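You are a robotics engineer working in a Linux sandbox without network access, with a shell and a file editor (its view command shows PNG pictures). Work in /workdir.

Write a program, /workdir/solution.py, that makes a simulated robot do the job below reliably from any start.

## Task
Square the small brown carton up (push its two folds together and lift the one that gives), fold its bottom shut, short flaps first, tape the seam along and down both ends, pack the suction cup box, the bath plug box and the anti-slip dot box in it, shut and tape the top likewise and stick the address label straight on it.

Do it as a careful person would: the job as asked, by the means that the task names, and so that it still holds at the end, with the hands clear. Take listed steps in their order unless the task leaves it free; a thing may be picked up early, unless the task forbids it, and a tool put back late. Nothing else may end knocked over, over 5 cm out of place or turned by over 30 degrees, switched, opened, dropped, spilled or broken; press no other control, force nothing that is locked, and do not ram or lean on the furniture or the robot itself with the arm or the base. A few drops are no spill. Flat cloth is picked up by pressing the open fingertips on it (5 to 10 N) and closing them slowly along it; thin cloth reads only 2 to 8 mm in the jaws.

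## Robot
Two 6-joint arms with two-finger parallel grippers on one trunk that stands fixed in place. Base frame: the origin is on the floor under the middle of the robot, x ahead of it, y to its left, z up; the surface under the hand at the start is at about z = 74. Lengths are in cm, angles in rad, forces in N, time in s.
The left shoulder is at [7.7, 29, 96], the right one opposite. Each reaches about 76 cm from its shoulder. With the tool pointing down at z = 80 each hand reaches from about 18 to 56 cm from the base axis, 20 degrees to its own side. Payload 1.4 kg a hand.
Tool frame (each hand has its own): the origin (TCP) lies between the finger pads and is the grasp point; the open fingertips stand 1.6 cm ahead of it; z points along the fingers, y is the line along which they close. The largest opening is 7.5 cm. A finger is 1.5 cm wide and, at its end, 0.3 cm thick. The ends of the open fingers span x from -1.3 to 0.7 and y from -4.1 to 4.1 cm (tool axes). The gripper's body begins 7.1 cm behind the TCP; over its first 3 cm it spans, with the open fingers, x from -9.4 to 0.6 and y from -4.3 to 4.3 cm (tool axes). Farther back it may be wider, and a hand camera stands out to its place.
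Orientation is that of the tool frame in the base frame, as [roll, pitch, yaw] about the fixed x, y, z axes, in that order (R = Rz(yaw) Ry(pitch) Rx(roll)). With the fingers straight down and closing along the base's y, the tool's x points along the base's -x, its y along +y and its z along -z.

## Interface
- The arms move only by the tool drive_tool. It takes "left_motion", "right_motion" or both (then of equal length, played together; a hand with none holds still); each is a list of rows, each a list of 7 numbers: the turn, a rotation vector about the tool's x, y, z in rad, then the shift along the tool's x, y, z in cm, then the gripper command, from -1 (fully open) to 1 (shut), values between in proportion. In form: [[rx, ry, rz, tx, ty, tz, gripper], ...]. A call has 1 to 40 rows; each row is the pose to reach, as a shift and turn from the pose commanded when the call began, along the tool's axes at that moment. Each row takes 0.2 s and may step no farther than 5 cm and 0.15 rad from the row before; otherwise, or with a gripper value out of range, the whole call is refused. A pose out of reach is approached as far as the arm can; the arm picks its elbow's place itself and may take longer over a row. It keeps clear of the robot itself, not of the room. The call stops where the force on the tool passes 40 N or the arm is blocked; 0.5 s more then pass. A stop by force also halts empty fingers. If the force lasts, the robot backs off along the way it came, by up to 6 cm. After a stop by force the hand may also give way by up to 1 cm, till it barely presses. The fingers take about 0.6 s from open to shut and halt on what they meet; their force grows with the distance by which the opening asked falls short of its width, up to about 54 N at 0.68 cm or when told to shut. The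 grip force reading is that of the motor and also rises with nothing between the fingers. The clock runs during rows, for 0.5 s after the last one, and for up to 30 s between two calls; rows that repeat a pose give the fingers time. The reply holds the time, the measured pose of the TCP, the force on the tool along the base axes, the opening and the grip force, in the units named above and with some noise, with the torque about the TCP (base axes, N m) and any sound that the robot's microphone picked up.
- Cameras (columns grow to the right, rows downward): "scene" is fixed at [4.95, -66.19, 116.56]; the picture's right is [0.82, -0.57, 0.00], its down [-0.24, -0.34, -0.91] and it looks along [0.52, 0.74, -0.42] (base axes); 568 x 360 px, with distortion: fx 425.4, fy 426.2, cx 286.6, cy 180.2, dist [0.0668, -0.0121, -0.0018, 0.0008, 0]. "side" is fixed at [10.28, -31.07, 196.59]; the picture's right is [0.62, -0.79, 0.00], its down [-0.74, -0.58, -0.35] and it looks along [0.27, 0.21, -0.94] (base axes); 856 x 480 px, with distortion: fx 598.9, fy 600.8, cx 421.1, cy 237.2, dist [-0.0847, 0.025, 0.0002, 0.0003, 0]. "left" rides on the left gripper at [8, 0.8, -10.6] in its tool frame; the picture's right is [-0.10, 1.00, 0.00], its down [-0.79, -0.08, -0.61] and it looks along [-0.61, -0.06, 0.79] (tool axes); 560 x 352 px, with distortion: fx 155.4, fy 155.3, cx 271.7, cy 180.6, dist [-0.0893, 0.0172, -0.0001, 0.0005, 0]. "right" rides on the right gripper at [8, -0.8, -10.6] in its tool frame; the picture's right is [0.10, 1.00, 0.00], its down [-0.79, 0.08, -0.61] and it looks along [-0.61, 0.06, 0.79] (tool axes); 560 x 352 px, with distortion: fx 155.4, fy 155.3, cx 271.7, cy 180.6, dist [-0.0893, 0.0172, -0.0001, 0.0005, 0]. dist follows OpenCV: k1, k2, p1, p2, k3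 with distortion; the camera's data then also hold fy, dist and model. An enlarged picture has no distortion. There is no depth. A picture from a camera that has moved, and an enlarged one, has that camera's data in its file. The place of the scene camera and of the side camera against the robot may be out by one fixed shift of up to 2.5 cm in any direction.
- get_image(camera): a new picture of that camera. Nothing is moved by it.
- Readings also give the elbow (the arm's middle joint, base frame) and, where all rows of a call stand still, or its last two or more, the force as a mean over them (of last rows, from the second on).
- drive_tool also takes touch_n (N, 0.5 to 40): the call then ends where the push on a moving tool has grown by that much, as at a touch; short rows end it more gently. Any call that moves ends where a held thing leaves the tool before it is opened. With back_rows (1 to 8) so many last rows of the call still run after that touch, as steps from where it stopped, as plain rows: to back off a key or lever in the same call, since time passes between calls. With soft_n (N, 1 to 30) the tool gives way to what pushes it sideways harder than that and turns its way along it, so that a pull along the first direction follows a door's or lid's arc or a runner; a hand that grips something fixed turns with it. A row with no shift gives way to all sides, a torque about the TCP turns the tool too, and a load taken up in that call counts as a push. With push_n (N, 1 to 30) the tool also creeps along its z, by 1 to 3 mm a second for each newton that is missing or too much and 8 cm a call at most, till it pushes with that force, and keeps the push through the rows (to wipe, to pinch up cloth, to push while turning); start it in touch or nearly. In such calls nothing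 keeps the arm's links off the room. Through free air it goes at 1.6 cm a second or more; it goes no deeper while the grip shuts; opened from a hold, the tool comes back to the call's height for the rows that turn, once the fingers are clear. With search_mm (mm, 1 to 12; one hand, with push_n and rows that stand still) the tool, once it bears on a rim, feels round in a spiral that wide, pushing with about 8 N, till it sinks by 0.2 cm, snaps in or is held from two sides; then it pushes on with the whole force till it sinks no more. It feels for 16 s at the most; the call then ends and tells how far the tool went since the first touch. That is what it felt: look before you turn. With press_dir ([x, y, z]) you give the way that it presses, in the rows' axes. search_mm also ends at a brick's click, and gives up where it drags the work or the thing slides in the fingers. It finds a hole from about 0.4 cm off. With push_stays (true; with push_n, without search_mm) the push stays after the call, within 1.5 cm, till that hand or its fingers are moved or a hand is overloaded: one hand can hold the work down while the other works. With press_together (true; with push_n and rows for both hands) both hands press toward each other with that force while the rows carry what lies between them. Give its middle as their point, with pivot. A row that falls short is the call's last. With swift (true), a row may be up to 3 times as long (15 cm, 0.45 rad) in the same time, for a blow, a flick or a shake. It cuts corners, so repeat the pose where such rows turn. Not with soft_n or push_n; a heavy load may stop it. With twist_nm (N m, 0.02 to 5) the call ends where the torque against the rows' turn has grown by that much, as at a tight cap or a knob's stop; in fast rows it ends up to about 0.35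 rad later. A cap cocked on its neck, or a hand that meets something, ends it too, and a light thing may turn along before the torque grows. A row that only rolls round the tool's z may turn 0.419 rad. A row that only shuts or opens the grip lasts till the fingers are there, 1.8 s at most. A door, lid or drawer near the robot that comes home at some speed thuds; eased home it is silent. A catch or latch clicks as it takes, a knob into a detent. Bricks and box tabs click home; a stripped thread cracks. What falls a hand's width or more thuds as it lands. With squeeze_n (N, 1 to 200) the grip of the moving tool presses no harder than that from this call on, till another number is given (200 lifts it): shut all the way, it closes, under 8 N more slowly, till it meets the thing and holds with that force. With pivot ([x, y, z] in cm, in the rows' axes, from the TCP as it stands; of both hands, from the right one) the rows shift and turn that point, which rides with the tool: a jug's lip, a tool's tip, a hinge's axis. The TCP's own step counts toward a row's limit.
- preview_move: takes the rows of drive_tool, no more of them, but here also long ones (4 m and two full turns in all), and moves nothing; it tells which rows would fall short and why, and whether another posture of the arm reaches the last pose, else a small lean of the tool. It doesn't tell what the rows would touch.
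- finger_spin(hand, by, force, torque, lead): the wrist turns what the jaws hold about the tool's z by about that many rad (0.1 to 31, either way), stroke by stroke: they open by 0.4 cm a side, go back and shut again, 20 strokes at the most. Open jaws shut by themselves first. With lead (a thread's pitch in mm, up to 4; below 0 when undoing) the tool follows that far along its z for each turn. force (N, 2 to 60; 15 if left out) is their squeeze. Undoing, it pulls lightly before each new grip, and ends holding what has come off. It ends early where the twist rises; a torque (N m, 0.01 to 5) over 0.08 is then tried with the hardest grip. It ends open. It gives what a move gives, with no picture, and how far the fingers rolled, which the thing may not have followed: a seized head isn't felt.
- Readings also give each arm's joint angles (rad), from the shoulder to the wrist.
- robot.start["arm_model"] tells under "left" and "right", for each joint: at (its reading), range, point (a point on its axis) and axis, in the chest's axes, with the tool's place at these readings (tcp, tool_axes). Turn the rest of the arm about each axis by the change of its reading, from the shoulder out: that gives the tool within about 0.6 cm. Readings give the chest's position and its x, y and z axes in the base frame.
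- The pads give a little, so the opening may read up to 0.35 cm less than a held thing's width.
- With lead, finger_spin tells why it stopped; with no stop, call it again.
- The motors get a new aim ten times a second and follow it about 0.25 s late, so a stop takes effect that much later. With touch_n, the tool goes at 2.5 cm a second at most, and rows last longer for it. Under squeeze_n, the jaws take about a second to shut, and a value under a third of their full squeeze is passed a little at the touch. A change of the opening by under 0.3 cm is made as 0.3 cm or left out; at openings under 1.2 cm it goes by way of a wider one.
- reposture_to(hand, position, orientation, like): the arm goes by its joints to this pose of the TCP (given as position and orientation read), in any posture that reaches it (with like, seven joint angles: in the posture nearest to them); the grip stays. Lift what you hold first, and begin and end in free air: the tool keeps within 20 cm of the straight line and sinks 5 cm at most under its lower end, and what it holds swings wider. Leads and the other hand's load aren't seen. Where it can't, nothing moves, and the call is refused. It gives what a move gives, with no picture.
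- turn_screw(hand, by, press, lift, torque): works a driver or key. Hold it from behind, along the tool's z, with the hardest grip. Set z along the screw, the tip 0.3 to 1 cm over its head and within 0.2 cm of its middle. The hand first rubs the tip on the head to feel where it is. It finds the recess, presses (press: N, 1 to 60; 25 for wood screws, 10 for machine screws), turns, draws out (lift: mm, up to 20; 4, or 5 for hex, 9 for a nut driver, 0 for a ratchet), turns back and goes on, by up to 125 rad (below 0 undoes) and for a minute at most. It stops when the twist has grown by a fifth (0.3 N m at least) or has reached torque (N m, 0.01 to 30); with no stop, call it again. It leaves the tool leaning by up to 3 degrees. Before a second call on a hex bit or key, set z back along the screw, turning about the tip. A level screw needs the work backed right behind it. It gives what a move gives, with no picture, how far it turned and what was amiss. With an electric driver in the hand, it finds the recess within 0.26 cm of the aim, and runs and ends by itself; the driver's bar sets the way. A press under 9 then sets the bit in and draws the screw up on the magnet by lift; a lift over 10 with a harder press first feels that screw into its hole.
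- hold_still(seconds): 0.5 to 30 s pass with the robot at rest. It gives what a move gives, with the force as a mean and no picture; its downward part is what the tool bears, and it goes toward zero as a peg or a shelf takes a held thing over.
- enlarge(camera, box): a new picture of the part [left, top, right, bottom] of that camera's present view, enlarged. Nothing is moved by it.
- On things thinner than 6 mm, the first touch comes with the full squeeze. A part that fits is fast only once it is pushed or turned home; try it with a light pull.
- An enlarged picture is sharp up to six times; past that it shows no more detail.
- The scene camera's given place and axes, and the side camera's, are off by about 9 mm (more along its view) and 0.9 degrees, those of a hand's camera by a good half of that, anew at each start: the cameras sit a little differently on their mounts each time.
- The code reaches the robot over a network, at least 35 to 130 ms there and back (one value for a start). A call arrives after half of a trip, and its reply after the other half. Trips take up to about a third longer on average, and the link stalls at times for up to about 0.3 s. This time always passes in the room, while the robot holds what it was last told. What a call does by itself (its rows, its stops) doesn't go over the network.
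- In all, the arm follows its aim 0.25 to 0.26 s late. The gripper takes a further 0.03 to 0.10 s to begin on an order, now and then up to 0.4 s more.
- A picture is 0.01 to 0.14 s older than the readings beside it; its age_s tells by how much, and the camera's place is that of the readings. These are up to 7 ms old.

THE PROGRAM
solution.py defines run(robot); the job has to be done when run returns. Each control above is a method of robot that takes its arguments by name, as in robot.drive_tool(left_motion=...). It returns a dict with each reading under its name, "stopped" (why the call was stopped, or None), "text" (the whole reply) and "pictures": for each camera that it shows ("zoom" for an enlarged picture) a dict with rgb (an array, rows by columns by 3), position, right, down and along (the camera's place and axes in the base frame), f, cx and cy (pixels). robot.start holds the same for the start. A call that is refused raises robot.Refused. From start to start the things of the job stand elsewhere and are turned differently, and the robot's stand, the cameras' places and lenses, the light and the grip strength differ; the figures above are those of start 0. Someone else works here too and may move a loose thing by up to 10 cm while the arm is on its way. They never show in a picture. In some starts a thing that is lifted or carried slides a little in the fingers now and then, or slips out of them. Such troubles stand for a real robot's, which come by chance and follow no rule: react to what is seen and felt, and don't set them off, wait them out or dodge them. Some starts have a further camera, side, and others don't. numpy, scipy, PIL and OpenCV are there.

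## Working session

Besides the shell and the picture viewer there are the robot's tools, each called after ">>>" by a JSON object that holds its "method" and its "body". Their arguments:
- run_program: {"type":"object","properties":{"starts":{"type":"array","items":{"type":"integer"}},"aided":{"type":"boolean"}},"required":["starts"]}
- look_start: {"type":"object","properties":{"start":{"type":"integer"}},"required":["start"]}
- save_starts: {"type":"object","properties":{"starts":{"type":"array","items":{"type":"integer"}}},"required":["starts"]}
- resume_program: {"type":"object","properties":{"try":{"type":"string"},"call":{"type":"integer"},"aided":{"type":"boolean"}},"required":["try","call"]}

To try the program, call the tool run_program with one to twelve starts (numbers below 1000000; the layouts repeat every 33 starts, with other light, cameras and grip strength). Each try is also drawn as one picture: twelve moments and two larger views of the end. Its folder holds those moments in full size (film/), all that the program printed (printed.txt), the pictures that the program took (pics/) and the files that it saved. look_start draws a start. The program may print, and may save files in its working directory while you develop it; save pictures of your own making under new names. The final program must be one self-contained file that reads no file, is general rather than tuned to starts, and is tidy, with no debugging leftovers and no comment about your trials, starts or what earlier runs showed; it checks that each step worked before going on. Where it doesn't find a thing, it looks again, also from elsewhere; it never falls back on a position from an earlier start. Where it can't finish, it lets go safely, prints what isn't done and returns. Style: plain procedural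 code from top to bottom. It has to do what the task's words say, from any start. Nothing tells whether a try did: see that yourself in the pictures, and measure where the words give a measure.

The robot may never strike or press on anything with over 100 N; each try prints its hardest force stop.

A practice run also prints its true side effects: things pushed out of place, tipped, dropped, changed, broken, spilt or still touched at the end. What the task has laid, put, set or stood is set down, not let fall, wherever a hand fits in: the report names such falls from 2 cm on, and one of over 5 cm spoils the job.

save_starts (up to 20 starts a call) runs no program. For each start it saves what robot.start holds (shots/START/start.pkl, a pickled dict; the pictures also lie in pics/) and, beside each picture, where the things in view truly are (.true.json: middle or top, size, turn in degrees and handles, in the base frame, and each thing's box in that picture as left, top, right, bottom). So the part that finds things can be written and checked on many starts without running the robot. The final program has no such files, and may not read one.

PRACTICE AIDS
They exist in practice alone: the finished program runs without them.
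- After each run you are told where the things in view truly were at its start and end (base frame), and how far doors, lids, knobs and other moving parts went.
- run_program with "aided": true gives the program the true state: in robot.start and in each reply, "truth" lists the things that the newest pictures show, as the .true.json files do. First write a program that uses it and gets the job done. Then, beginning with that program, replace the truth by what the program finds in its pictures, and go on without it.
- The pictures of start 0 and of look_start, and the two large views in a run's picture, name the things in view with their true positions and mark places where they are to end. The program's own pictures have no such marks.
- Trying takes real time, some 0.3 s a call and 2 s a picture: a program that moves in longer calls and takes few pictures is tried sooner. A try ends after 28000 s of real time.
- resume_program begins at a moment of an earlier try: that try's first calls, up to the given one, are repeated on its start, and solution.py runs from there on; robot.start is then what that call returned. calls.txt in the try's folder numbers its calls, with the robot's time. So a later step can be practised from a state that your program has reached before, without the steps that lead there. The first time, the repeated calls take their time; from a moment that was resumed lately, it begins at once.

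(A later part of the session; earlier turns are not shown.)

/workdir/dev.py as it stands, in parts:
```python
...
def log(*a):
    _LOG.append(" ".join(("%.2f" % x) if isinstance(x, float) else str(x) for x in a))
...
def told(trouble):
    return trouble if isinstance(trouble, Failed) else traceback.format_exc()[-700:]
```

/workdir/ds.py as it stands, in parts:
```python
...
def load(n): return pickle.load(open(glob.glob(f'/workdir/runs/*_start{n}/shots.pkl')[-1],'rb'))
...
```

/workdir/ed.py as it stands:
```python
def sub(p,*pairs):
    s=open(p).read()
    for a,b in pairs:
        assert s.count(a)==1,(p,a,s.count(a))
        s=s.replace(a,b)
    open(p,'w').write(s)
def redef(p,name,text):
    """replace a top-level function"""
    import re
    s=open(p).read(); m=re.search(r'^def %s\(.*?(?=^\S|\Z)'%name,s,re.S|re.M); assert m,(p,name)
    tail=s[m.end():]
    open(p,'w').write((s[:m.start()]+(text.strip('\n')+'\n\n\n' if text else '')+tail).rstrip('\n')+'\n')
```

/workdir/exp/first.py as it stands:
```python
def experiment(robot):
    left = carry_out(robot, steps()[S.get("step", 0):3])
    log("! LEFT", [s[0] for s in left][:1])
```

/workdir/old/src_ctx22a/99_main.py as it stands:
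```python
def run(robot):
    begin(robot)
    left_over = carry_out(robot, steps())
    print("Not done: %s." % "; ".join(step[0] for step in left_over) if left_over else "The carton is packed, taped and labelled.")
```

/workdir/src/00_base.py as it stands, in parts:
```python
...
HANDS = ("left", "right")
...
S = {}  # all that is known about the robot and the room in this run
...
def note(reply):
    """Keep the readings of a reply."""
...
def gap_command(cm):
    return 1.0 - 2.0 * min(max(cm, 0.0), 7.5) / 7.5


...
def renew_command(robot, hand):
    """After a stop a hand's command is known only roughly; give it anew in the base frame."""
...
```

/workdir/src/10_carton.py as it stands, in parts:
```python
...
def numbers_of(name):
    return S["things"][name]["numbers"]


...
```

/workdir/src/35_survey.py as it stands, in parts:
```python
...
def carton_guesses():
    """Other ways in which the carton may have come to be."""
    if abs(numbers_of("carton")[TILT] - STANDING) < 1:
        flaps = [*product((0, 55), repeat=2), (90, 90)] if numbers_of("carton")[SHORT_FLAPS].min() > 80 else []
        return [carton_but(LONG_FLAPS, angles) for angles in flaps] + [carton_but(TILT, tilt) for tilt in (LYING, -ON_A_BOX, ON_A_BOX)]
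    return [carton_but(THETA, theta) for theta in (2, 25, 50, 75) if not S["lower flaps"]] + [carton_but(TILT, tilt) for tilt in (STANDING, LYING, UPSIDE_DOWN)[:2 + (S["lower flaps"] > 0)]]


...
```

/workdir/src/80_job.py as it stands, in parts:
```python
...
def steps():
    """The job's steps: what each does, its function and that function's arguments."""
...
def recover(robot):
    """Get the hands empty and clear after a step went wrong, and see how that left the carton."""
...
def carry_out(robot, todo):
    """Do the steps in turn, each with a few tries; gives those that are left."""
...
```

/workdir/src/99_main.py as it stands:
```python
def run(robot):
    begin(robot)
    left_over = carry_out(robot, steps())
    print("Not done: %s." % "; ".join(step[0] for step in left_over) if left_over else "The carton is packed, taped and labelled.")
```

```bash
cd /workdir && cat exp/top394.py b.py; grep -n "def restore_state" -A22 dev.py; grep -n "^def run" -A30 dev.py; tail -3 runs/088_start398/calls.txt
```

```text
def experiment(robot):
    note(robot.start)
    S["lower flaps"] = 90
    for k in GOODS: S["things"].pop(k)
    S.update(sent=dict(S["read"]), aim=dict(S["pose"]), astray=dict.fromkeys(HANDS, True), grip=dict.fromkeys(HANDS, OPEN))
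    for h in HANDS: renew_command(robot, h)
    numbers_of("carton")[3:] = 90, 0, 0, 0, 0, STANDING
    snapshot(robot, "side")
    see_carton(robot)
    look(robot, "carton")
    carry_out(robot, steps()[9:11])
#!/usr/bin/env python3
# usage: b.py exp/NAME.py [RUNNO:CHECKPOINT]  -> builds solution.py for a dev run
import sys,glob,pickle
src="".join(open(f).read()+"\n\n" for f in sorted(glob.glob('/workdir/src/*.py')) if not f.endswith('99_main.py'))
res='RESUME = None\n'; info=dict(start=0,dir=None)
if len(sys.argv)>2:
    r,c=sys.argv[2].split(':'); r,*s=r.split('/'); d=glob.glob(f'/workdir/runs/{int(r):03d}_start{s[0] if s else "*"}')[0]
    b=open(f'{d}/ck_{c}.pkl','rb').read(); res=f'RESUME = {b!r}\n'
    info=dict(start=int(d.split('start')[-1]),dir=d,call=pickle.loads(b)[0])
    print('resume try',d.split('/')[-1],'call',pickle.loads(b)[0])
code=src+open('/workdir/dev.py').read()+res+open(sys.argv[1]).read()
compile(code,'solution.py','exec')
open('/workdir/solution.py','w').write(code)
pickle.dump(info,open('/workdir/v/last_build.pkl','wb'))
199:def restore_state(old):
200-    S.clear(); S["first corner"] = None; S.update(homes={"gun": old["gun's place"]} if "gun's place" in old else {}, stuck=set(), heard=[], astray=dict.fromkeys(HANDS, False)); S.update(old)
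201-    for k, t in list(S["things"].items()) + [(t["name"], t) for t in S["held"].values()]:
202-        t["shape"] = goods_shape(k) if k in GOODS else globals().get(t["shape"])
203-_PICS = []
204-def keep_look(robot, name, views, before=None, found=()):
205-    for k in ([name] if name != "survey" else ("carton", "gun", "feeder", *GOODS)):
206-        t = S["things"][k]; n = len(_LOG); true = true_place(robot, k) if robot.truth else None
207-        if k == "carton" and true is not None: del _LOG[n:]
208-        d = None if true is None else t["numbers"] - true
209-        if d is not None: d[2] = wrap(d[2], 180)
210-        moved = isinstance(before, dict) and np.abs((t["numbers"] - before["numbers"])[:8] / vec(1, 1, 4, 4, 8, 8, 8, 8)[:len(t["numbers"])]).max() > 1
211-        if moved or not isinstance(before, dict) or not well_seen(k) or len(found) > 1 or (d is not None and np.abs(d[:8] / vec(.8, .8, 3, 4, 10, 10, 16, 16)[:len(d)]).max() > 1):
212-            log("#%d see" % robot.n, k[:7], t["numbers"][:2].round(1), t["numbers"][2:].round(1 if k == "in hand" else 0), *(() if d is None else ("err", d[:2].round(1), d[2:8].round().astype(int))), "s%.0f n%d d%.2f" % (100 * t["share"], t["count"], t["doubt"][:2].max()), *([[int(100 * quality(f)) for f in found]] * (len(found) > 1)))
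213-    if not DRY:
214-        pickle.dump((name, plain_state(), before if isinstance(before, (str, type(None))) else before["numbers"], [v["dev"] for v in views], robot.truth), open("look_%03d_%s.pkl" % (robot.n, name[:4]), "wb"))
215-
216-
217-_make_view = make_view
218-def make_view(camera, picture):
219-    return dict(_make_view(camera, picture), dev=(camera, dict(picture, rgb=cv2.imencode(".jpg", picture["rgb"], [1, 97, cv2.IMWRITE_JPEG_SAMPLING_FACTOR, cv2.IMWRITE_JPEG_SAMPLING_FACTOR_444])[1]), {k: dict(S[k]) for k in ("read", "pose", "gap", "load", "skew")}))
220-def flap_state(robot, angle, lags, forces):
221-    if not robot.truth: return
64:def run(robot):
65-    t0 = time.time()
66-    if RESUME:
67-        n, old = pickle.loads(RESUME)
68-        restore_state(old)
69-        robot = Dev(robot, n)
70-        if not robot.truth:
71-            robot.preview_move(left_motion=[[0, 0, 0, 0, 0, 0, S["grip"]["left"]]])
72-    else:
73-        begin(robot)
74-        S["dev_cams"] = {c: dict({k: v for k, v in p.items() if k != "rgb"}, shape=p["rgb"].shape) for c, p in robot.start["pictures"].items()}
75-        robot = Dev(robot)
76-    try:
77-        experiment(robot)
78-    except Exception:
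79-        log(traceback.format_exc()[-900:])
80-    log("real time %.0f s, calls %d, sim %.0f s" % (time.time() - t0, robot.n, robot.t))
81-    open("log.txt", "w").write("\n".join(_LOG) + "\n")
82-    pickle.dump(_REC, open("rec.pkl", "wb"))
83-def true_flat(robot):
84-    ins = robot.truth["inside"]
85-    R = turn(UP, ins["yaw"] + 90)
86-    p = vec(*ins["top"][:2], 74) + R[:, 0] * 4.5
87-    return frame(R, p)
88-def hzoom(robot, tag, hand, centre, size):
89-    pic = robot.get_image(camera=hand)["pictures"][hand]
90-    cam = {k: np.array(v) for k, v in pic.items() if k != "rgb"}
91-    uv, z = dev_project(cam, centre)
92-    r = cam["f"] * size / z[0]
93-    H, W = pic["rgb"].shape[:2]
94-    box = [max(0, uv[0, 0] - r), max(0, uv[0, 1] - r * .62), min(W, uv[0, 0] + r), min(H, uv[0, 1] + r * .62)]
241 593.1 s get_image
242 593.3 s get_image
243 593.5 s get_image
```

```bash
cd /workdir && cat > exp/gun398.py <<'E'
def experiment(robot):
    note(robot.start)
    S.update(sent=dict(S["read"]), aim=dict(S["pose"]), astray=dict.fromkeys(HANDS, True), grip={h: gap_command(S["gap"][h]) for h in HANDS})
    for h in HANDS: renew_command(robot, h)
    numbers_of("gun")[:] = 64.4, -11.5, 82.7
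    numbers_of("carton")[:3] = 50.45, 8.9, 60.8
    carry_out(robot, steps()[4:5])
E
./b.py exp/gun398.py 89/398:s4
```

```text
resume try 089_start398 call 155
```

>>> {"method": "resume_program", "body": {"try": "088_start398", "call": 243, "aided": true}}

```text
start 398: the program ran to its end; ended at 870 s after 156 calls; force stops 0; side effects: none; picture: runs/097_start398/film.png
truly, at the start (base frame, cm): small brown carton middle [47.0, 17.4, 74.2], turned -54.0 degrees; suction cup box middle [23.5, 34.5, 75.8], turned 117.0 degrees; small brown carton inside top [43.4, 14.8, 81.8], turned -54.0 degrees; bath plug box middle [35.6, 35.3, 75.5], turned 142.0 degrees; anti-slip dot box middle [23.1, 54.2, 75.3], turned 54.0 degrees; address label middle [44.2, 45.6, 81.5], turned -30.0 degrees; label feeder middle [45.9, 48.5, 77.7], turned -30.0 degrees; small brown carton front bottom flap middle [39.8, 12.2, 74.2], turned to 0.0 degrees (shut 90.0, open 0.0); small brown carton left bottom flap middle [38.0, 15.3, 74.8], turned to 0.0 degrees (shut 90.0, open 0.0); small brown carton back bottom flap middle [48.6, 0.1, 75.1], turned to 0.0 degrees (shut 90.0, open 0.0); small brown carton left wall middle [44.9, 20.3, 74.8], turned to 2.0 degrees (shut 90.0, open 0.0); small brown carton right bottom flap middle [50.9, -2.5, 74.4], turned to -0.0 degrees (shut 90.0, open 0.0); small brown carton left top flap middle [51.8, 25.3, 74.8], turned to 0.0 degrees (shut 90.0, open 0.0); small brown carton front top flap middle [54.2, 22.6, 74.2], turned to 0.0 degrees (shut 90.0, open 0.0); small brown carton back wall middle [55.8, 5.3, 75.1], turned to 178.0 degrees (shut 90.0, open 0.0); small brown carton right wall middle [57.8,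 2.4, 74.4], turned to 2.0 degrees (shut 90.0, open 0.0)
truly, at the end (base frame, cm): small brown carton middle [46.5, 0.8, 86.6], turned -29.0 degrees; suction cup box middle [23.5, 34.5, 75.8], turned 117.0 degrees; small brown carton inside top [50.2, 7.5, 91.1], turned -29.0 degrees; bath plug box middle [28.8, 46.6, 75.5], turned -120.0 degrees; anti-slip dot box middle [23.1, 54.2, 75.3], turned 54.0 degrees; address label middle [44.2, 45.6, 81.5], turned -30.0 degrees; small brown carton left bottom flap middle [43.9, 10.8, 91.0], turned to 95.0 degrees (shut 90.0, open 0.0); blue tape gun middle [60.1, -16.0, 76.9], turned 67.0 degrees; small brown carton back bottom flap middle [52.6, 10.6, 91.7], turned to 90.5 degrees (shut 90.0, open 0.0); small brown carton back wall middle [54.4, 14.0, 86.6], turned to 92.5 degrees (shut 90.0, open 0.0); small brown carton left wall middle [40.7, 12.8, 86.6], turned to 87.5 degrees (shut 90.0, open 0.0); small brown carton front bottom flap middle [48.3, 4.2, 91.7], turned to 90.4 degrees (shut 90.0, open 0.0); small brown carton right bottom flap middle [57.0, 4.0, 90.8], turned to 98.5 degrees (shut 90.0, open 0.0); small brown carton left top flap middle [40.7, 12.7, 78.2], turned to 1.3 degrees (shut 90.0, open 0.0); small brown carton right wall middle [60.3, 2.0, 86.6], turned to 87.5 degrees (shut 90.0, open 0.0); small brown carton right top flap middle [60.3, 2.0, 78.2], turned to -0.0 degrees (shut 90.0, open 0.0)
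truly, parts that move: small brown carton front bottom flap turns from 90 (shut) to 0 (open) degrees: 0 at the start, 0 to 90.5 on the way, 90.4 at the end; small brown carton left bottom flap turns from 90 (shut) to 0 (open) degrees: 0 at the start, 0 to 161.7 on the way, 95 at the end; small brown carton back bottom flap turns from 90 (shut) to 0 (open) degrees: 0 at the start, -8.6 to 90.5 on the way, 90.5 at the end; small brown carton left wall turns from 90 (shut) to 0 (open) degrees: 2 at the start, 2 to 135 on the way, 87.5 at the end; small brown carton right bottom flap turns from 90 (shut) to 0 (open) degrees: -0 at the start, -0 to 168.7 on the way, 98.5 at the end; small brown carton left top flap turns from 90 (shut) to 0 (open) degrees: 0 at the start, 0 to 5.2 on the way, 1.3 at the end; small brown carton front top flap turns from 90 (shut) to 0 (open) degrees: 0 at the start, -0.4 to 2.4 on the way, 1.8 at the end; small brown carton back wall turns from 90 (shut) to 0 (open) degrees: 178 at the start, 45 to 178 on the way, 92.5 at the end
Could not tape the bottom: the gun has slid in the fingers.
Could not get clear: the gun slipped from the fingers.
Could not tape the bottom: the gun slipped from the fingers.
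```

```bash
cd /workdir; grep -v " roll " runs/097_*/log.txt | cut -c1-200 | tail -40
```

```text
#170 t610 gripped R p[ 65.4 -24.6  77.4] e[-0.   0.   0.3] a0.7 F[-2  0  2] g2.2
#179 see gun [ 63.4 -11.8] [68.] err [-0.2  0.3] [0] s69 n158 d0.09
! shift gun right ease 4.2 bonus -0.5 [ 63. -12.  68.] [ 62. -12.  70.] 
#189 t630 gripped R p[ 62.8 -20.7  76.5] e[-0.  -0.   0.1] a0.2 F[-5  0  0] g2.2
#206 t653 gripped R p[ 61.  -20.3  76.2] e[-0.1  0.1 -0.2] a0.2 F[-2 -1  2] g2.2
! straddle (8, 30, 1) 0.13
  straddle at [ 8.82 -0.09 -0.06]
#216 see carton [50.5  9.2] [63. 87. 92. 93. 90. 90.  0.] err [0.  0.2] [ 0  0  2  2 -5 -9] s89 n189 d0.08 [80, 72, 73, 74, 75]
#217 see in hand [-0.  -3.9] [ 0.2 -1.6  0.   3.9] s68 n157 d2.72
!! FAILED tape the bottom the gun has slid in the fingers
   #220 drive_tool stopped in row 3 (right hand): the held thing left the tool; the commanded pose is now the measured one
!! recover the gun slipped from the fingers
#226 see carton [51.2  9. ] [63. 88. 54. 51. 90. 90.  0.] err [0.  0.3] [ 0  1  0 -2 -5 -9] s87 n231 d0.07 [80, 54, 65, 70, 80, 79, 44, 38, 38]
! straddle (8, 30, 1) -12.00
  straddle at [ 8.74 -0.03 -0.08]
#236 see carton [51.2  9. ] [63. 88. 93. 94. 90. 90.  0.] err [0.1 0.2] [ 0  1  2  4 -5 -9] s89 n219 d0.07 [81, 73, 73, 74, 76]
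!! FAILED tape the bottom the gun slipped from the fingers
#247 see carton [52.6  8.3] [63. 88. 54. 52. 90. 90.  0.] err [0.1 0.2] [ 0  1  1 -2 -5 -9] s90 n344 d0.07 [70, 50, 58, 68, 85, 72, 56, 50, 45]
#247 see gun [ 60.9 -11.7] [68.] err [-0.2  0.3] [1] s82 n198 d0.07
#247 see bath pl [28.5 47. ] [-120.] err [-0.3  0.4] [0] s88 n25 d0.33
! places 6 [48. 10. 64.] 0.9 [50.  8. 64.] 0.9
! slide 1.5 [53.  8. 63.] [-3. -0.  1.] [0, 1]
#258 see carton [50.7  7.7] [61. 89. 52. 51. 90. 90. -0.] err [0.1 0.2] [ 0  1 -1 -2 -5 -8] s86 n272 d0.06 [80, 80]
#266 t785 gripped R p[ 60.2 -20.1  76.2] e[-0.2  0.1 -0.2] a0.2 F[-2  0  2] g2.2
! straddle (8, 30, 1) 0.95
  straddle at [ 8.77 -0.02 -0.02]
#276 see carton [50.6  7.7] [61. 88. 93. 93. 90. 90. -0.] err [0.1 0.2] [ 0  1  2  3 -5 -8] s92 n171 d0.08 [82, 71, 72, 74, 75]
#277 see in hand [ 0.1 -0.7] [ 0.5 -0.1  0.   0. ] s70 n118 d2.46
#281 see in hand [0.1 0. ] [0.7 0.4 0.  0.2] s66 n109 d0.85 ck ready0 call 281
   #284 drive_tool heard: rip
   #285 drive_tool heard: rip
   #288 drive_tool heard: rip, rip, rip
   #293 drive_tool heard: rip, rip, rip
   #294 drive_tool heard: rip
   #297 drive_tool heard: rip
   #298 drive_tool heard: rip
   #303 drive_tool heard: snap
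#311 see carton [50.5  7.6] [62. 88. 91. 94. 90. 90. -0.] err [0.  0.2] [ 0  0  1  3 -5 -8] s82 n201 d0.08 [74, 67, 68, 71]
  shows tape [1.   0.19]
real time 722 s, calls 311, sim 869 s
```

```bash
cd /workdir && python - <<'E'
from ed import *
redef('src/80_job.py','recover','''def recover(robot):
    """Get the hands empty and clear after a step went wrong, and see how that left the carton; what is held may slip meanwhile."""
    for action, *arguments in [(relax,), *[(free_hand, hand) for hand in (*S["held"], "right", "left")], (look, "carton", carton_guesses())]:
        try:
            action(robot, *arguments)
        except Exception as trouble:
            print("Could not get clear: %s." % trouble)
            log("!! recover", told(trouble))  #DEV
''')
E
cat src/65_pack.py; sed -n 150,352p src/00_base.py
```

```text
# ---------------------------------------------------------------- packing
# The short flaps swing deep into the carton's ends, so the highest box is pushed to the middle of the near wall, the others go along the far one.

PACKING = {  # how far across and along the carton a box is laid, its turn, the hand's tilt toward the arm, and the grip's place and lean along the box
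    "bath plug box": (4.2, 7.0, 0, 20, -3.0, 19), "suction cup box": (-1.6, 0.1, 15, 5, 0.3, 4), "anti-slip dot box": (3.9, -4.4, 0, 18, 4.5, 7)}


def packing_grip(name, sign):
    return box_grip(name, sign, *PACKING[name][4:], 0)


def far_side(C, hand):
    """The sign of the carton's x that leads away from an arm."""
    return np.sign(C[:3, 0] @ (C[:3, 3] - ARM_BASE[hand]))


def stowing(C, hand, name, way):
    """A box's foot on its way in: over the carton, inside it, over its place and there."""
    (across, along, yaw, tilt), out = PACKING[name][:4], far_side(C, hand)
    raised = GOODS[name][1][1] / 2 * sin(abs(tilt))
    steps = ((0, 0.7 * along, 19, 0), (0, 0.75 * along, 7, 0), (across, along, 4.8 - 3 * raised, tilt), (across, along, raised + 0.2, tilt))
    return [C @ frame(turn((0, -out, 0), tilt) @ turn(UP, way * (90 + out * yaw)), (out * x, way * y, z + 1.5 * CARD - HIGH / 2)) for x, y, z, tilt in steps]


def plan_stowing(C):
    """The room to spare for the hand that reaches best into the carton, that hand, and the end that its camera is to face."""
    far, near, options = fixtures(), packed(carton_blocks(C, 90)), [(-9.0, None, 0)]
    for hand, way in [(hand, way) for hand, way in product(HANDS, (1, -1)) if S["first corner"] in (None, (far_side(C, hand), way))]:
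        poses = [F @ packing_grip(name, 1) for name in PACKING for F in stowing(C, hand, name, way)]
        spare = min(margin(hand, T, far) for T in poses)
        options.append((min([spare] + [margin(hand, T, far, near, 5.0, FINGERS) + 1 for T in poses if spare > 0]), hand, way))
    return max(options)


def packing_hold(hand, name, place, far):
    """The room to spare for taking a box from a place into the carton, and the way round that gives it."""
    return max((grip_room(hand, name, place, packing_grip(name, sign), far), sign) for sign in (1, -1))


def fetch_box(robot, hand, name):
    """Take a box in the grip for packing, if need be after passing it nearer; gives the way round that it is held."""
    def liking(place):
        spare, out = packing_hold(hand, name, place, far)[0], place[:2] - ARM_BASE[hand][:2]
        if spare > 1:
            return 15 + spare
        return np.hypot(*(place - numbers_of(name))[:2]) > 4 and 7 - abs(np.hypot(*out) - 35) / 8 - abs(wrap(place[2] - yaw_of(out), 180)) / 45

    for _ in range(4):
        far = around(name)
        spare, sign = packing_hold(hand, name, numbers_of(name), far)
        if spare > 0.5:
            take(robot, hand, name, packing_grip(name, sign))
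            return sign
        pass_box(robot, name, liking)
    raise Failed("the %s does not lie right for the hand" % name)


def in_carton(name):
    return (np.abs(at(inv(carton()[0]), on_table(numbers_of(name))[:3, 3])[:2]) < (WIDE / 2, LONG / 2)).all()


def lower_box(robot, hand, poses):
    """Take a held box down to the carton's floor; gives the way back."""
    for allowance in (0.6, 0.9, 1.2):
        look(robot, "carton", free=[other(hand)])
        see_grip(robot, hand)
        *way_in, place = poses()
        move(robot, hand, *way_in, cm=1.5)
        settle(robot, hand, way_in[-1], 0.3)
        sag = S["aim"][hand][:3, 3] - way_in[-1][:3, 3]
        move(robot, hand, shifted(place, sag), bearing(hand, shifted(place, sag), -UP * 3), cm=1.0)
        log("  lowered", (S["pose"][hand] - place)[:3, 3]); boxes_state(robot)  #DEV
        if S["pose"][hand][2, 3] < place[2, 3] + allowance:
            move(robot, hand, shifted(place, sag))
            return [shifted(place, sag + UP * 5)] + way_in[1::-1]
        move(robot, hand, *way_in[::-1], cm=1.5)
    raise Failed("the box does not reach the carton's floor")


def nudge_box(robot, hand, name, way):
    """Push the box that was just let go against the near wall with the shut fingers."""
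    C, side, (_, wide, high) = carton()[0], far_side(carton()[0], hand), GOODS[name][1]
    R, out = turn(UP, -way * side * PACKING[name][2]) @ (stowing(C, hand, name, way)[-1] @ packing_grip(name, 1))[:3, :3], C[:3, 0] * side

    def tips(across, height):
        return tip_at(C[:3, 3] + out * across + C[:3, 1] * 0.5 * way + UP * (high + height + 1.5 * CARD - HIGH / 2), R)

    behind = (at(S["pose"][hand], TIP) - C[:3, 3]) @ out + wide / 2 + 1.5
    move(robot, hand, tips(0, 2), cm=1)
    settle(robot, hand, tips(behind, 1.5), 0.3)
    move(robot, hand, shifted(S["aim"][hand], -UP * 3.3), tips(wide + 0.4 - WIDE / 2, -1.8), cm=0.8)
    boxes_state(robot)  #DEV
    move(robot, hand, tips(0, -1), tips(0, 3), cm=1.5)


def pack_box(robot, name):
    look(robot, name, free=() if in_carton(name) else HANDS)
    if not in_carton(name):
        make_workable(robot, PACKING_NEEDS)
        _, hand, way = plan_stowing(carton()[0])
        sign = fetch_box(robot, hand, name)

        def poses():
            return [F @ frame(turn(UP, 90 - 90 * sign)) @ grip_of(hand) for F in stowing(carton()[0], hand, name, way)]

        make_way(robot, hand, *poses())
        travel(robot, hand, poses()[0])
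        way_out = lower_box(robot, hand, poses)
        release(robot, hand, GOODS[name][1][1] + 0.8)
        S["first corner"] = far_side(carton()[0], hand), way
        move(robot, hand, way_out[0], cm=1)
        set_grip(robot, hand, SHUT, 6, squeeze_n=8)
        if S["gap"][hand] > 1:
            set_grip(robot, hand, OPEN)
        elif PACKING[name][0] < 0:
            nudge_box(robot, hand, name, way)
        move(robot, hand, *way_out[1:], cm=2, squeeze_n=200)
        look(robot, name, free=())
        if not in_carton(name):
            raise Failed("the %s is not in the carton" % name)
    del S["things"][name]
    snap(robot, "in", cams=HANDS); boxes_state(robot)  #DEV
        d = out * math.cos(slope) + UP * math.sin(slope)
        points.append(points[-1] + length * d)
    z = d * math.cos(q[4]) + side * math.sin(q[4])
    x0 = out * math.sin(slope) - UP * math.cos(slope)
    return tool(points[-1], z, x0 * math.cos(q[5]) + cross(z, x0) * math.sin(q[5]), WRIST), points + [points[-1] - TILT_MOTOR * x0]


def slack(hand, T):
    """How far the arm stays from its limits at a tool pose, in rad or in dm of reach; negative when out of reach."""
    q = joints(hand, T)
    if q is None:
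        return -1.0
    bend = q[2] + S["skew"][hand][2] - 0.24
    return float(min((q - JOINT_LOW).min(), (JOINT_HIGH - q).min(), 0.65 * bend ** 2 - 0.03, 2.9 - q[2]))


def within_reach(hand, poses):
    """Which of many tool poses are not plainly too far off."""
    return np.linalg.norm(poses[:, :3, :3] @ (WRIST - WRIST_LINK * UP) + poses[:, :3, 3] - ARM_BASE[hand], axis=1) < UPPER_ARM + FOREARM + 3


def bearing(hand, T, force, point=TIP, torque=(0, 0, 0)):
    """The pose to command so that the soft arm stands at T while its `point` pushes with `force` (N)."""
    q, load = joints(hand, T), np.zeros(6)
    if q is None:
        return T
    for i in range(6):
        U = arm_chain(hand, q + 1e-4 * np.eye(6)[i])[0]
        spin = U[:3, :3] @ T[:3, :3].T
        load[i] = (at(U, point) - at(T, point)) @ force / 1e-2 + vec(spin[2, 1], spin[0, 2], spin[1, 0]) @ torque / 1e-4
    return arm_chain(hand, np.clip(q + load / STIFFNESS, JOINT_LOW + 0.01, JOINT_HIGH - 0.01))[0]


def note(reply):
    """Keep the readings of a reply."""
    for hand in HANDS:
        if hand + "_position" in reply:
            R = Rotation.from_euler("xyz", reply[hand + "_orientation"]).as_matrix()
            S["read"][hand] = frame(R, reply[hand + "_position"])
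            q = joints(hand, S["read"][hand], AS_READ)
            S["pose"][hand] = S["read"][hand] if q is None else arm_chain(hand, q)[0]
            S["force"][hand] = np.array(reply[hand + "_ft_force"], float)
            S["gap"][hand] = float(reply[hand + "_finger_gap"])
    S["heard"] += re.findall(r"\w+", " ".join(re.findall("heard: (.*)", reply.get("text", ""))))
    return reply


def skew_for(hand, offsets, shift):
    """The skew for joint offsets in degrees; with no further shift the readings hold straight ahead of the shoulder."""
    work = tool((30, ARM_BASE[hand][1], 99), -UP, (-1, 0, 0))
    skew = np.r_[np.radians(offsets), 0, 0, 0]
    skew[6:] = work[:3, 3] - arm_chain(hand, joints(hand, work, AS_READ), skew)[0][:3, 3] + shift
    return skew


def set_skew(hand, skew):
    for kept in (S["pose"], S["aim"]):
        kept[hand] = arm_chain(hand, reached(hand, kept[hand]), skew)[0]
    S["skew"][hand] = skew


def gap_command(cm):
    return 1.0 - 2.0 * min(max(cm, 0.0), 7.5) / 7.5


def line(A, B, cm=2.5, rad=0.11, least=1):
    """Poses from A (left out) to B in even steps."""
    d, a = apart(A, B)
    n = max(least, math.ceil(d / cm - 1e-6), math.ceil(a / rad - 1e-6))
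    return [blend(A, B, (i + 1) / n) for i in range(n)]


def through(start, poses, cm=2.5, rad=0.11):
    path = []
    for T in poses:
        path += line(path[-1] if path else start, T, cm, rad)
    return path


def ahead_of_friction(hand, path):
    """The poses to command for a path: each joint is led by as much as its friction makes it trail."""
    sent, last = [], joints(hand, S["aim"][hand])
    for T in path:
        q = joints(hand, T)
        if q is not None and last is not None:
            S["lead"][hand] = np.clip(S["lead"][hand] + 4 * (q - last) / JOINT_PLAY, -1, 1)
            T = arm_chain(hand, np.clip(q + S["lead"][hand] * S["play"][hand], JOINT_LOW + 0.005, JOINT_HIGH - 0.005), AS_READ)[0]
        sent.append(T)
        last = q
    return sent


def send(robot, rows, **options):
    """Command some poses in one call. A stop drops the commands of both hands, so a hand that was to hold still is given its own again."""
    before, motions = dict(S["read"]), {}
    for hand in rows:
        steps = [inv(S["sent"][hand]) @ T for T in rows[hand]]
        motions[hand + "_motion"] = [[float(v) for v in (*rotvec(D[:3, :3]), *D[:3, 3], S["grip"][hand])] for D in steps]
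    reply = note(robot.drive_tool(**motions, **options))
    reply = dict(reply, cut_short=bool(reply["stopped"]) or "out of reach" in reply["text"])
    for hand in HANDS:
        S["astray"][hand] |= reply["cut_short"]
        if hand in rows:
            S["sent"][hand] = S["read"][hand] if reply["cut_short"] else rows[hand][-1]
    if reply["stopped"] and len(rows) == 1:
        wanted = dict(S["sent"])
        S["sent"].update({hand: before[hand] for hand in HANDS if hand not in rows})
        count = max(len(line(S["sent"][hand], wanted[hand], 1.0, 0.05)) for hand in HANDS)
        if count > 1:
            send(robot, {hand: line(S["sent"][hand], wanted[hand], least=count) for hand in HANDS})
    return reply


def drive(robot, paths, grips=None, **options):
    """Play lists of tool poses, one a row, given in the base frame for one hand or both."""
    S["grip"].update(grips or {})
    S["views"].clear()
    count = max(len(p) for p in paths.values())
    rows = {hand: [] for hand in paths}
    for poses in zip(*[ahead_of_friction(hand, path + path[-1:] * (count - len(path))) for hand, path in paths.items()]):
        steps = {hand: ((rows[hand] or [S["sent"][hand]])[-1], T, 4.9, 0.148) for hand, T in zip(paths, poses)}
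        parts = max(len(line(*step)) for step in steps.values())
        rows = {hand: rows[hand] + line(*steps[hand], parts) for hand in paths}
    while any(rows.values()):
        reply = send(robot, {hand: rows[hand][:40] for hand in paths}, **options)
        for hand in paths:
            S["aim"][hand] = S["pose"][hand].copy() if reply["cut_short"] else paths[hand][-1]
            S["lead"][hand] *= not reply["cut_short"]
        slipped = re.search(r"row (\d+) \((\w+) hand\): the held thing left", reply["text"])
        if slipped and slipped[2] in S["held"]:
            raise Failed("the %s slipped from the fingers" % S["held"][slipped[2]]["name"])
        if slipped:
            rows = {hand: rows[hand][int(slipped[1]):] or rows[hand][-1:] for hand in paths}
            parts = max(len(line(S["sent"][hand], rows[hand][0], 2.0, 0.1)) for hand in paths)
            rows = {hand: line(S["sent"][hand], rows[hand][0], 2.0, 0.1, parts) + rows[hand][1:] for hand in paths}
        else:
            rows = {hand: [] if reply["cut_short"] else rows[hand][40:] for hand in paths}
    return reply


def renew_command(robot, hand):
    """After a stop a hand's command is known only roughly; give it anew in the base frame."""
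    if S["astray"][hand]:
        T, S["astray"][hand] = S["sent"][hand], False
        try:
            note(robot.reposture_to(hand=hand, position=T[:3, 3].tolist(), orientation=Rotation.from_matrix(T[:3, :3]).as_euler("xyz").tolist()))
        except robot.Refused:
            log("! renew refused")  #DEV
            S["astray"][hand] = True


def move(robot, hand, *poses, cm=2.5, rad=0.11, grip=None, **options):
    path = through(S["aim"][hand], poses, cm, rad)
    return drive(robot, {hand: path}, None if grip is None else {hand: grip}, **options)


def move_both(robot, left, right, cm=2.5, rad=0.11, **options):
    """Take both hands through their lists of poses in step."""
    paths = {hand: [S["aim"][hand]] for hand in HANDS}
    for goals in zip(left, right):
        count = max(len(line(paths[hand][-1], T, cm, rad)) for hand, T in zip(HANDS, goals))
        for hand, T in zip(HANDS, goals):
            paths[hand] += line(paths[hand][-1], T, cm, rad, count)
    return drive(robot, {hand: path[1:] for hand, path in paths.items()}, **options)


def settle(robot, hand, T, within=0.2):
    """Bring a hand to a pose nearby, and make up for what its readings say it falls short."""
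    aim = T
    for _ in range(3):
        move(robot, hand, aim, cm=1.5)
        miss = T[:3, 3] - S["pose"][hand][:3, 3]
        if np.abs(miss).max() < within:
            break
        aim = shifted(aim, np.clip(0.7 * miss, -0.5, 0.5))


def set_grip(robot, hand, value, rows=3, **options):
    return drive(robot, {hand: [S["aim"][hand]] * rows}, {hand: value}, **options)


def wait(robot, seconds):
    note(robot.hold_still(seconds=seconds))


def joint_path(hand, A, B, cm=4.0, rad=0.14):
    """Poses from A to B along a straight line in joint space."""
    a, b = reached(hand, A), reached(hand, B)
    n = 1
    while True:
        path = [arm_chain(hand, a + (b - a) * (i + 1) / n)[0] for i in range(n)]
        steps = np.array([apart(P, Q) for P, Q in zip([A] + path, path)])
        worst = max(steps[:, 0].max() / cm, steps[:, 1].max() / rad)
        if worst <= 1:
            return path
        n = max(n + 1, int(n * worst))


def begin(robot):
    S.clear()
    S.update(read={}, pose={}, force={}, gap={}, load={}, held={}, things={}, homes={}, stuck=set(), cameras={}, views={}, heard=[], grip=dict.fromkeys(HANDS, OPEN), skew=dict.fromkeys(HANDS, AS_READ))
    note(robot.start)
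    S.update(aim=dict(S["pose"]), sent=dict(S["read"]), astray=dict.fromkeys(HANDS, False), lead={hand: np.zeros(6) for hand in HANDS}, play=dict.fromkeys(HANDS, JOINT_PLAY))
```

View /workdir/runs/094_start417/film.png

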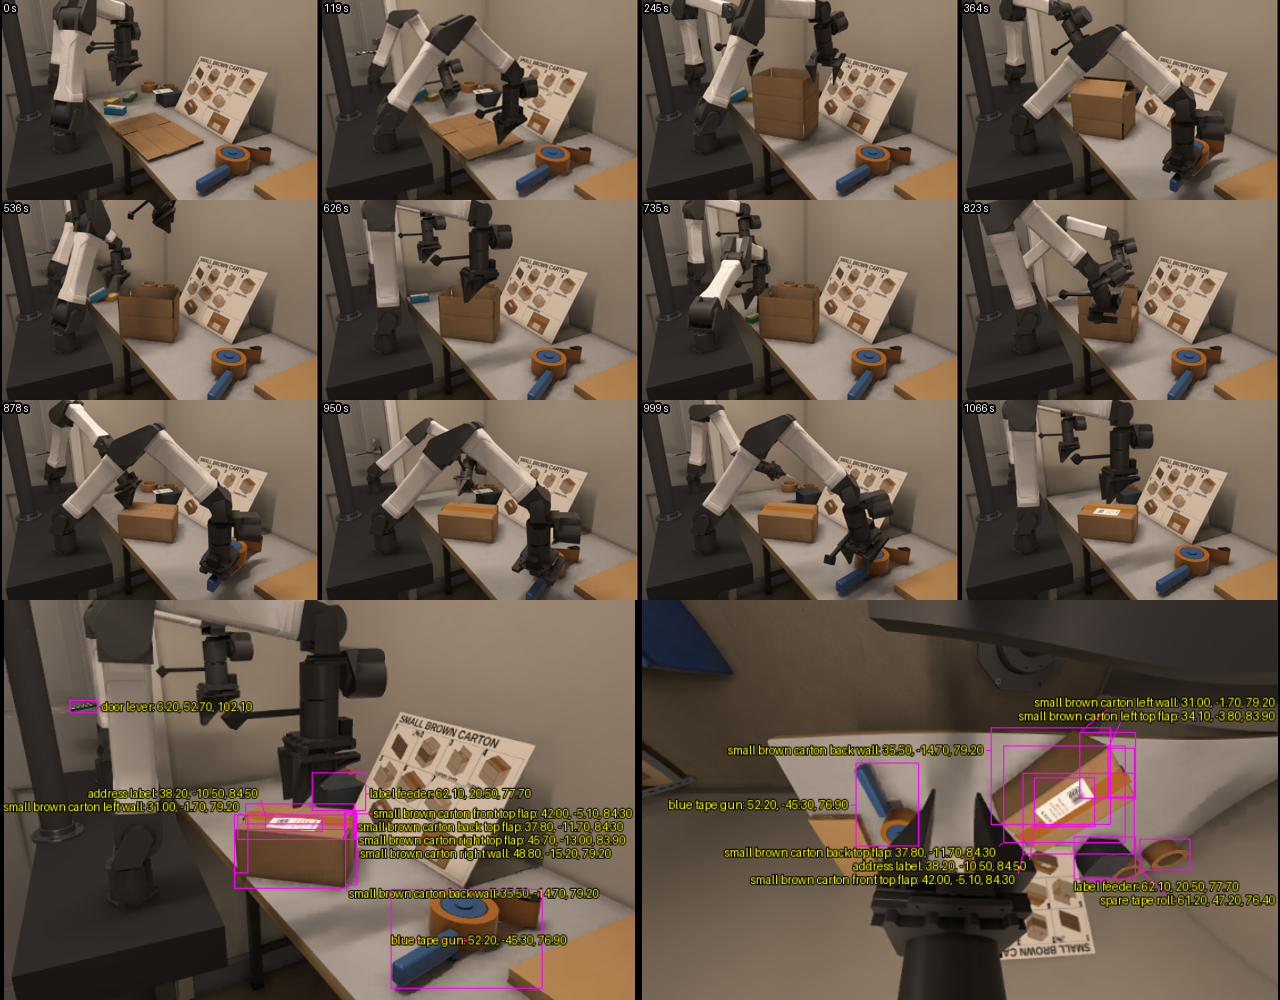

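```bash
cd /workdir && sed -n '54,74p;296,310p' runs/094_start417/calls.txt | tr '\n' ';'; sed -n '45,75p' runs/094_start414/calls.txt | tr '\n' ';'; sed 's/:3\]/:2]/' exp/first.py > exp/sq2.py; ./b.py exp/sq2.py
```

```text
54 143.6 s hold_still;55 149.0 s drive_tool;56 149.1 s get_image;57 149.2 s get_image;58 149.4 s get_image;59 149.5 s get_image;60 155.3 s drive_tool;61 158.5 s drive_tool;62 160.1 s drive_tool;63 164.6 s drive_tool;64 166.8 s drive_tool;65 171.5 s drive_tool;66 174.1 s hold_still;67 180.9 s drive_tool;68 181.0 s get_image;69 181.1 s get_image;70 181.2 s get_image;71 181.3 s get_image;72 196.5 s reposture_to;73 199.8 s drive_tool;74 201.1 s reposture_to;296 599.8 s get_image;297 601.0 s drive_tool;298 602.2 s drive_tool;299 603.0 s drive_tool;300 606.0 s drive_tool;301 607.2 s drive_tool;302 608.2 s drive_tool;303 608.9 s drive_tool;304 613.2 s drive_tool;305 614.0 s reposture_to;306 618.8 s drive_tool;307 620.4 s drive_tool;308 623.4 s drive_tool;309 624.1 s reposture_to;310 625.5 s drive_tool;45 124.5 s get_image;46 124.7 s get_image;47 124.8 s get_image;48 125.0 s get_image;49 128.8 s drive_tool;50 132.3 s drive_tool;51 137.9 s drive_tool;52 140.7 s drive_tool;53 145.5 s drive_tool;54 149.1 s hold_still;55 154.8 s drive_tool;56 154.8 s get_image;57 155.0 s get_image;58 155.2 s get_image;59 155.3 s get_image;60 161.1 s drive_tool;61 164.2 s drive_tool;62 165.8 s drive_tool;63 170.2 s drive_tool;64 172.4 s drive_tool;65 176.6 s drive_tool;66 179.2 s hold_still;67 186.2 s drive_tool;68 186.3 s get_image;69 186.5 s get_image;70 186.6 s get_image;71 186.8 s get_image;72 205.3 s drive_tool;73 214.3 s drive_tool;74 215.4 s drive_tool;75 215.5 s get_image;
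```

>>> {"method": "run_program", "body": {"starts": [417], "aided": true}}

```text
start 417: the program ran to its end; ended at 154 s after 71 calls; force stops 0; side effects: none; picture: runs/098_start417/film.png
truly, at the start (base frame, cm): small brown carton middle [39.2, -2.8, 74.2], turned -81.0 degrees; suction cup box middle [31.8, 18.1, 75.8], turned -38.0 degrees; small brown carton inside top [34.8, -3.5, 81.8], turned -81.0 degrees; bath plug box middle [33.1, 31.6, 75.5], turned -141.0 degrees; anti-slip dot box middle [45.2, 36.3, 75.3], turned 53.0 degrees; address label middle [58.8, 20.6, 81.5], turned -90.0 degrees; small brown carton left bottom flap middle [30.3, -0.7, 74.8], turned to 0.0 degrees (shut 90.0, open 0.0); small brown carton front bottom flap middle [30.5, -4.3, 74.2], turned to 0.0 degrees (shut 90.0, open 0.0); small brown carton left wall middle [38.7, 0.7, 74.8], turned to 2.0 degrees (shut 90.0, open 0.0); small brown carton back bottom flap middle [32.9, -19.1, 75.1], turned to 0.0 degrees (shut 90.0, open 0.0); small brown carton back wall middle [41.7, -17.6, 75.1], turned to 178.0 degrees (shut 90.0, open 0.0); small brown carton right bottom flap middle [33.9, -22.5, 74.4], turned to -0.0 degrees (shut 90.0, open 0.0); small brown carton left top flap middle [47.0, 2.0, 74.8], turned to 0.0 degrees (shut 90.0, open 0.0); small brown carton front top flap middle [48.0, -1.4, 74.2], turned to 0.0 degrees (shut 90.0, open 0.0); small brown carton right wall middle [42.3, -21.1, 74.4], turned to 2.0 degrees (shut 90.0, open 0.0); small brown carton back top flap middle [50.5, -16.1, 75.1], turned to 0.0 degrees (shut 90.0, open 0.0)
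truly, at the end (base frame, cm): small brown carton middle [39.3, 1.2, 74.2], turned -79.0 degrees; suction cup box middle [28.4, 40.4, 75.8], turned 1.0 degrees; bath plug box middle [33.1, 31.6, 75.5], turned -141.0 degrees; anti-slip dot box middle [45.2, 36.3, 75.3], turned 53.0 degrees; address label middle [58.8, 20.6, 81.5], turned -90.0 degrees; small brown carton right wall middle [41.5, -9.9, 81.9], turned to 89.3 degrees (shut 90.0, open 0.0); small brown carton left wall middle [37.2, 12.0, 81.9], turned to 89.3 degrees (shut 90.0, open 0.0); small brown carton right bottom flap middle [33.2, -11.5, 81.8], turned to -0.0 degrees (shut 90.0, open 0.0); small brown carton left bottom flap middle [28.8, 10.4, 81.9], turned to 0.0 degrees (shut 90.0, open 0.0); small brown carton right top flap middle [49.8, -8.3, 81.8], turned to -0.0 degrees (shut 90.0, open 0.0); small brown carton left top flap middle [45.5, 13.7, 81.9], turned to 0.0 degrees (shut 90.0, open 0.0); small brown carton back wall middle [39.4, 1.0, 89.5], turned to 90.7 degrees (shut 90.0, open 0.0); small brown carton back bottom flap middle [30.6, -0.7, 89.5], turned to 0.0 degrees (shut 90.0, open 0.0); small brown carton back top flap middle [48.1, 2.7, 89.5], turned to 0.0 degrees (shut 90.0, open 0.0); blue tape gun middle [52.4, -45.2, 76.9], turned 16.0 degrees; small brown carton front bottom flap middle [30.6, -0.6, 74.2], turned to 0.1 degrees (shut 90.0, open 0.0)
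truly, parts that move: small brown carton left bottom flap turns from 90 (shut) to 0 (open) degrees: 0 at the start, 0 to 0 on the way, 0 at the end; small brown carton front bottom flap turns from 90 (shut) to 0 (open) degrees: 0 at the start, 0 to 0.1 on the way, 0.1 at the end; small brown carton left wall turns from 90 (shut) to 0 (open) degrees: 2 at the start, 2 to 135 on the way, 89.3 at the end; small brown carton back bottom flap turns from 90 (shut) to 0 (open) degrees: 0 at the start, 0 to 0 on the way, 0 at the end; small brown carton back wall turns from 90 (shut) to 0 (open) degrees: 178 at the start, 45 to 178 on the way, 90.7 at the end; small brown carton right bottom flap turns from 90 (shut) to 0 (open) degrees: -0 at the start, -0 to -0 on the way, -0 at the end; small brown carton left top flap turns from 90 (shut) to 0 (open) degrees: 0 at the start, 0 to 0 on the way, 0 at the end; small brown carton front top flap turns from 90 (shut) to 0 (open) degrees: 0 at the start, 0 to 0.1 on the way, 0.1 at the end
```

```bash
cd /workdir; grep -v -E " roll |tips" runs/098_*/log.txt | cut -c1-200 | tail -24; grep -h -E "force on the tool|passed 40|stopped.*force" runs/0[789]*/log.txt | cut -c1-200 | head; grep -l -E "stopped.*force" runs/0[6789]*/log.txt
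```

```text
#23 see carton [ 40.4 -10.1] [  9.   2.  -0.   0.  -0.   0. -90.] err [-0.1  0.1] [0 0 0 0 0 0] s94 n1563 d0.24
#23 see gun [ 55.4 -43.3] [15.] err [-0.2  0.2] [-1] s82 n1058 d0.28
#23 see feeder [59.  20.5] [-1.] err [ 0.2 -0.1] [-1] s77 n786 d0.26
#23 see suction [31.9 18.2] [142.] err [0.1 0.1] [0] s90 n240 d0.25
#23 see bath pl [33.3 31.7] [39.] err [0.2 0.1] [0] s81 n204 d0.27
#23 see anti-sl [45.5 36.2] [53.] err [ 0.3 -0.1] [0] s71 n250 d0.28
! ==== 1 square the carton up t41 ck s1 call 23
! places 10 [42. -8. 46.] 2.0 [ 40. -10.  46.] 2.0
! squaring place [ 40. -10.   9.] [ 40. -10.   9.] 1.20
! lifting 1.50 {'left': (-1, 0), 'right': (-1, 0)}
! shift suction cup box left ease 4.2 bonus 0.0 [ 32.  18. 141.] [ 29.  41. 180.] 
#34 t77 gripped L p[32.3 18.1 77.4] e[ 0.1 -0.1 -0. ] a0.2 F[-1  0  0] g5.1
  push (12, 10) span 36.63 wall 2 |   0   0   0  -0 | [40.3 -8.6 75.4] yaw 9 tip 90
  push (18, 25) span 35.71 wall 14 |   0   0   0  -0 | [40.5 -8.2 76.2] yaw 10 tip 90
  push (36, 13) span 35.28 wall 32 |   0   0   0  -0 | [40.2 -7.4 78.3] yaw 10 tip 90
  push (100, 5) span 24.12 wall 101 |   0   0   0  -0 | [38.9  0.2 81.9] yaw 10 tip 90
  push (45, -3) span 37.03 wall 48 |   0   0   0  -0 | [39.9 -6.1 79.9] yaw 10 tip 90
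#59 see carton [39.8 -6.1] [  9.  47.  -2.  -4.  -1.   1. -90.] err [-0.1  0.1] [ 0  0 -2 -4 -1  1] s75 n273 d0.08 [69, 24]
! bend 1.50 (-1, 0) (-1, 15)
  hook 102 lead 0.0 wall 106 |   0   0   0  -0 | [38.6  1.5 81.6] yaw 11 tip 90
  hook 142 lead 0.0 wall 135 |   0   0   0  -0 | [38.3  6.4 79.7] yaw 11 tip 90
#71 see carton [39.3  1.3] [ 11.  89.  -1.  -3.  -1.   1. -90.] err [0.  0.2] [ 0  0 -1 -3 -1  1] s77 n320 d0.09 [72, 60]
! LEFT []
real time 265 s, calls 71, sim 154 s
   #495 drive_tool stopped in row 3 (right hand): the force on the tool passed its limit at 43 N (the readings are from after the stop); the commanded pose is now the measured one
   #498 drive_tool stopped in row 3 (right hand): the force on the tool passed its limit at 50 N (the readings are from after the stop); the commanded pose is now the measured one
   #500 drive_tool stopped in row 3 (right hand): the force on the tool passed its limit at 43 N (the readings are from after the stop); the commanded pose is now the measured one
   #501 drive_tool stopped in row 9 (right hand): the force on the tool passed its limit at 46 N (the readings are from after the stop); the commanded pose is now the measured one
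   #552 drive_tool stopped in row 3 (right hand): the force on the tool passed its limit at 44 N (the readings are from after the stop); the commanded pose is now the measured one
   #555 drive_tool stopped in row 3 (right hand): the force on the tool passed its limit at 44 N (the readings are from after the stop); the commanded pose is now the measured one
   #558 drive_tool stopped in row 3 (right hand): the force on the tool passed its limit at 41 N (the readings are from after the stop); the commanded pose is now the measured one
   #561 drive_tool stopped in row 2 (left hand): the force on the tool passed its limit at 41 N (the readings are from after the stop); the commanded pose is now the measured one
   #609 drive_tool stopped in row 3 (right hand): the force on the tool passed its limit at 41 N (the readings are from after the stop); the commanded pose is now the measured one
   #612 drive_tool stopped in row 3 (right hand): the force on the tool passed its limit at 46 N (the readings are from after the stop); the commanded pose is now the measured one
runs/062_start105/log.txt
runs/062_start99/log.txt
runs/063_start103/log.txt
runs/063_start105/log.txt
runs/063_start99/log.txt
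runs/064_start103/log.txt
runs/070_start148/log.txt
runs/071_start169/log.txt
runs/071_start172/log.txt
runs/071_start177/log.txt
runs/073_start217/log.txt
runs/073_start223/log.txt
runs/073_start224/log.txt
runs/073_start226/log.txt
runs/074_start232/log.txt
runs/074_start251/log.txt
runs/074_start254/log.txt
runs/075_start278/log.txt
runs/080_start318/log.txt
runs/081_start326/log.txt
runs/089_start394/log.txt
```

```bash
cd /workdir && grep -n "_REC" dev.py | head -4; cat > k75.py <<'E'
import pickle,glob,numpy as np
R=pickle.load(open('runs/098_start417/rec.pkl','rb')); print(type(R),len(R)); print(R[-1] if len(str(R[-1]))<900 else str(R[-1])[:900])
E
python k75.py; for f in runs/07[3-9]*/log.txt runs/08*/log.txt; do awk -v f=$f '/^! ====/{s=$0} /stopped.*force/{print f, substr(s,7,30), substr($0,1,100); exit}' $f; done | sed 's/drive_tool stopped in//; s/the force on the tool passed its limit//'
```

```text
7:_REC = []
23:            _REC.append((self.n, name, {k: v for k, v in kw.items() if "motion" not in k}, {k: v for k, v in r.items() if k != "pictures"}, {h: S["aim"][h].copy() for h in S.get("aim", {})}))
82:    pickle.dump(_REC, open("rec.pkl", "wb"))
<class 'list'> 71
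(71, 'get_image', {'camera': 'side'}, {'stopped': None, 'text': 'taken', 'taken': '', 'truth': [{'name': 'small brown carton', 'centre': [39.3, 1.2, 74.2], 'size': [22.0, 10.1, 0.4], 'yaw': -79.0, 'tilt': 0, 'foot_top_z': [74.0, 74.3]}, {'name': 'suction cup box', 'centre': [28.4, 40.4, 75.8], 'size': [10.0, 5.2, 3.6], 'yaw': 1.0, 'tilt': 0, 'foot_top_z': [74.0, 77.6]}, {'name': 'bath plug box', 'centre': [33.1, 31.6, 75.5], 'size': [7.5, 5.5, 3.0], 'yaw': -141.0, 'tilt': 0, 'foot_top_z': [74.0, 77.0]}, {'name': 'anti-slip dot box', 'centre': [45.2, 36.3, 75.3], 'size': [13.0, 4.5, 2.6], 'yaw': 53.0, 'tilt': 0, 'foot_top_z': [74.0, 76.6]}, {'name': 'address label', 'centre': [58.8, 20.6, 81.5], 'size': [6.0, 10.0, 0.0], 'yaw': -90.0, 'tilt': 0, 'foot_top_z': [81.4, 81.6]}, {'name': 'small brown carton right wall', 'centre': [41.5, -9.9, 81.9], 'moves': 'turns', 'axis': [-0.98, -0.19, 0.0
runs/073_start217/log.txt  10 fold the long top flaps t7    #449  row 3 (right hand):  at 43 N (th
runs/073_start223/log.txt  1 square the carton up t44 ck    #48  row 1 (right hand):  at 40 N (the
runs/073_start224/log.txt  10 fold the long top flaps t7    #454  row 3 (right hand):  at 48 N (th
runs/073_start226/log.txt  1 square the carton up t42 ck    #58  row 19 (right hand):  at 40 N (th
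runs/074_start232/log.txt  1 square the carton up t42 ck    #91  row 13 (left hand):  at 40 N (the
runs/074_start251/log.txt  3 fold the long bottom flaps     #197  row 3 (right hand):  at 70 N (th
runs/074_start254/log.txt  1 square the carton up t43 ck    #70  row 4 (left hand):  at 40 N (the 
runs/075_start278/log.txt  10 fold the long top flaps t9    #502  row 3 (right hand):  at 40 N (th
runs/080_start318/log.txt  2 fold the short bottom flaps    #73  row 1 (right hand):  at 40 N (the
runs/081_start326/log.txt  1 square the carton up t45 ck    #92  row 7 (left hand):  at 50 N (the 
runs/089_start394/log.txt  2 fold the short bottom flaps    #94  row 2 (left hand):  at 97 N (the 
```

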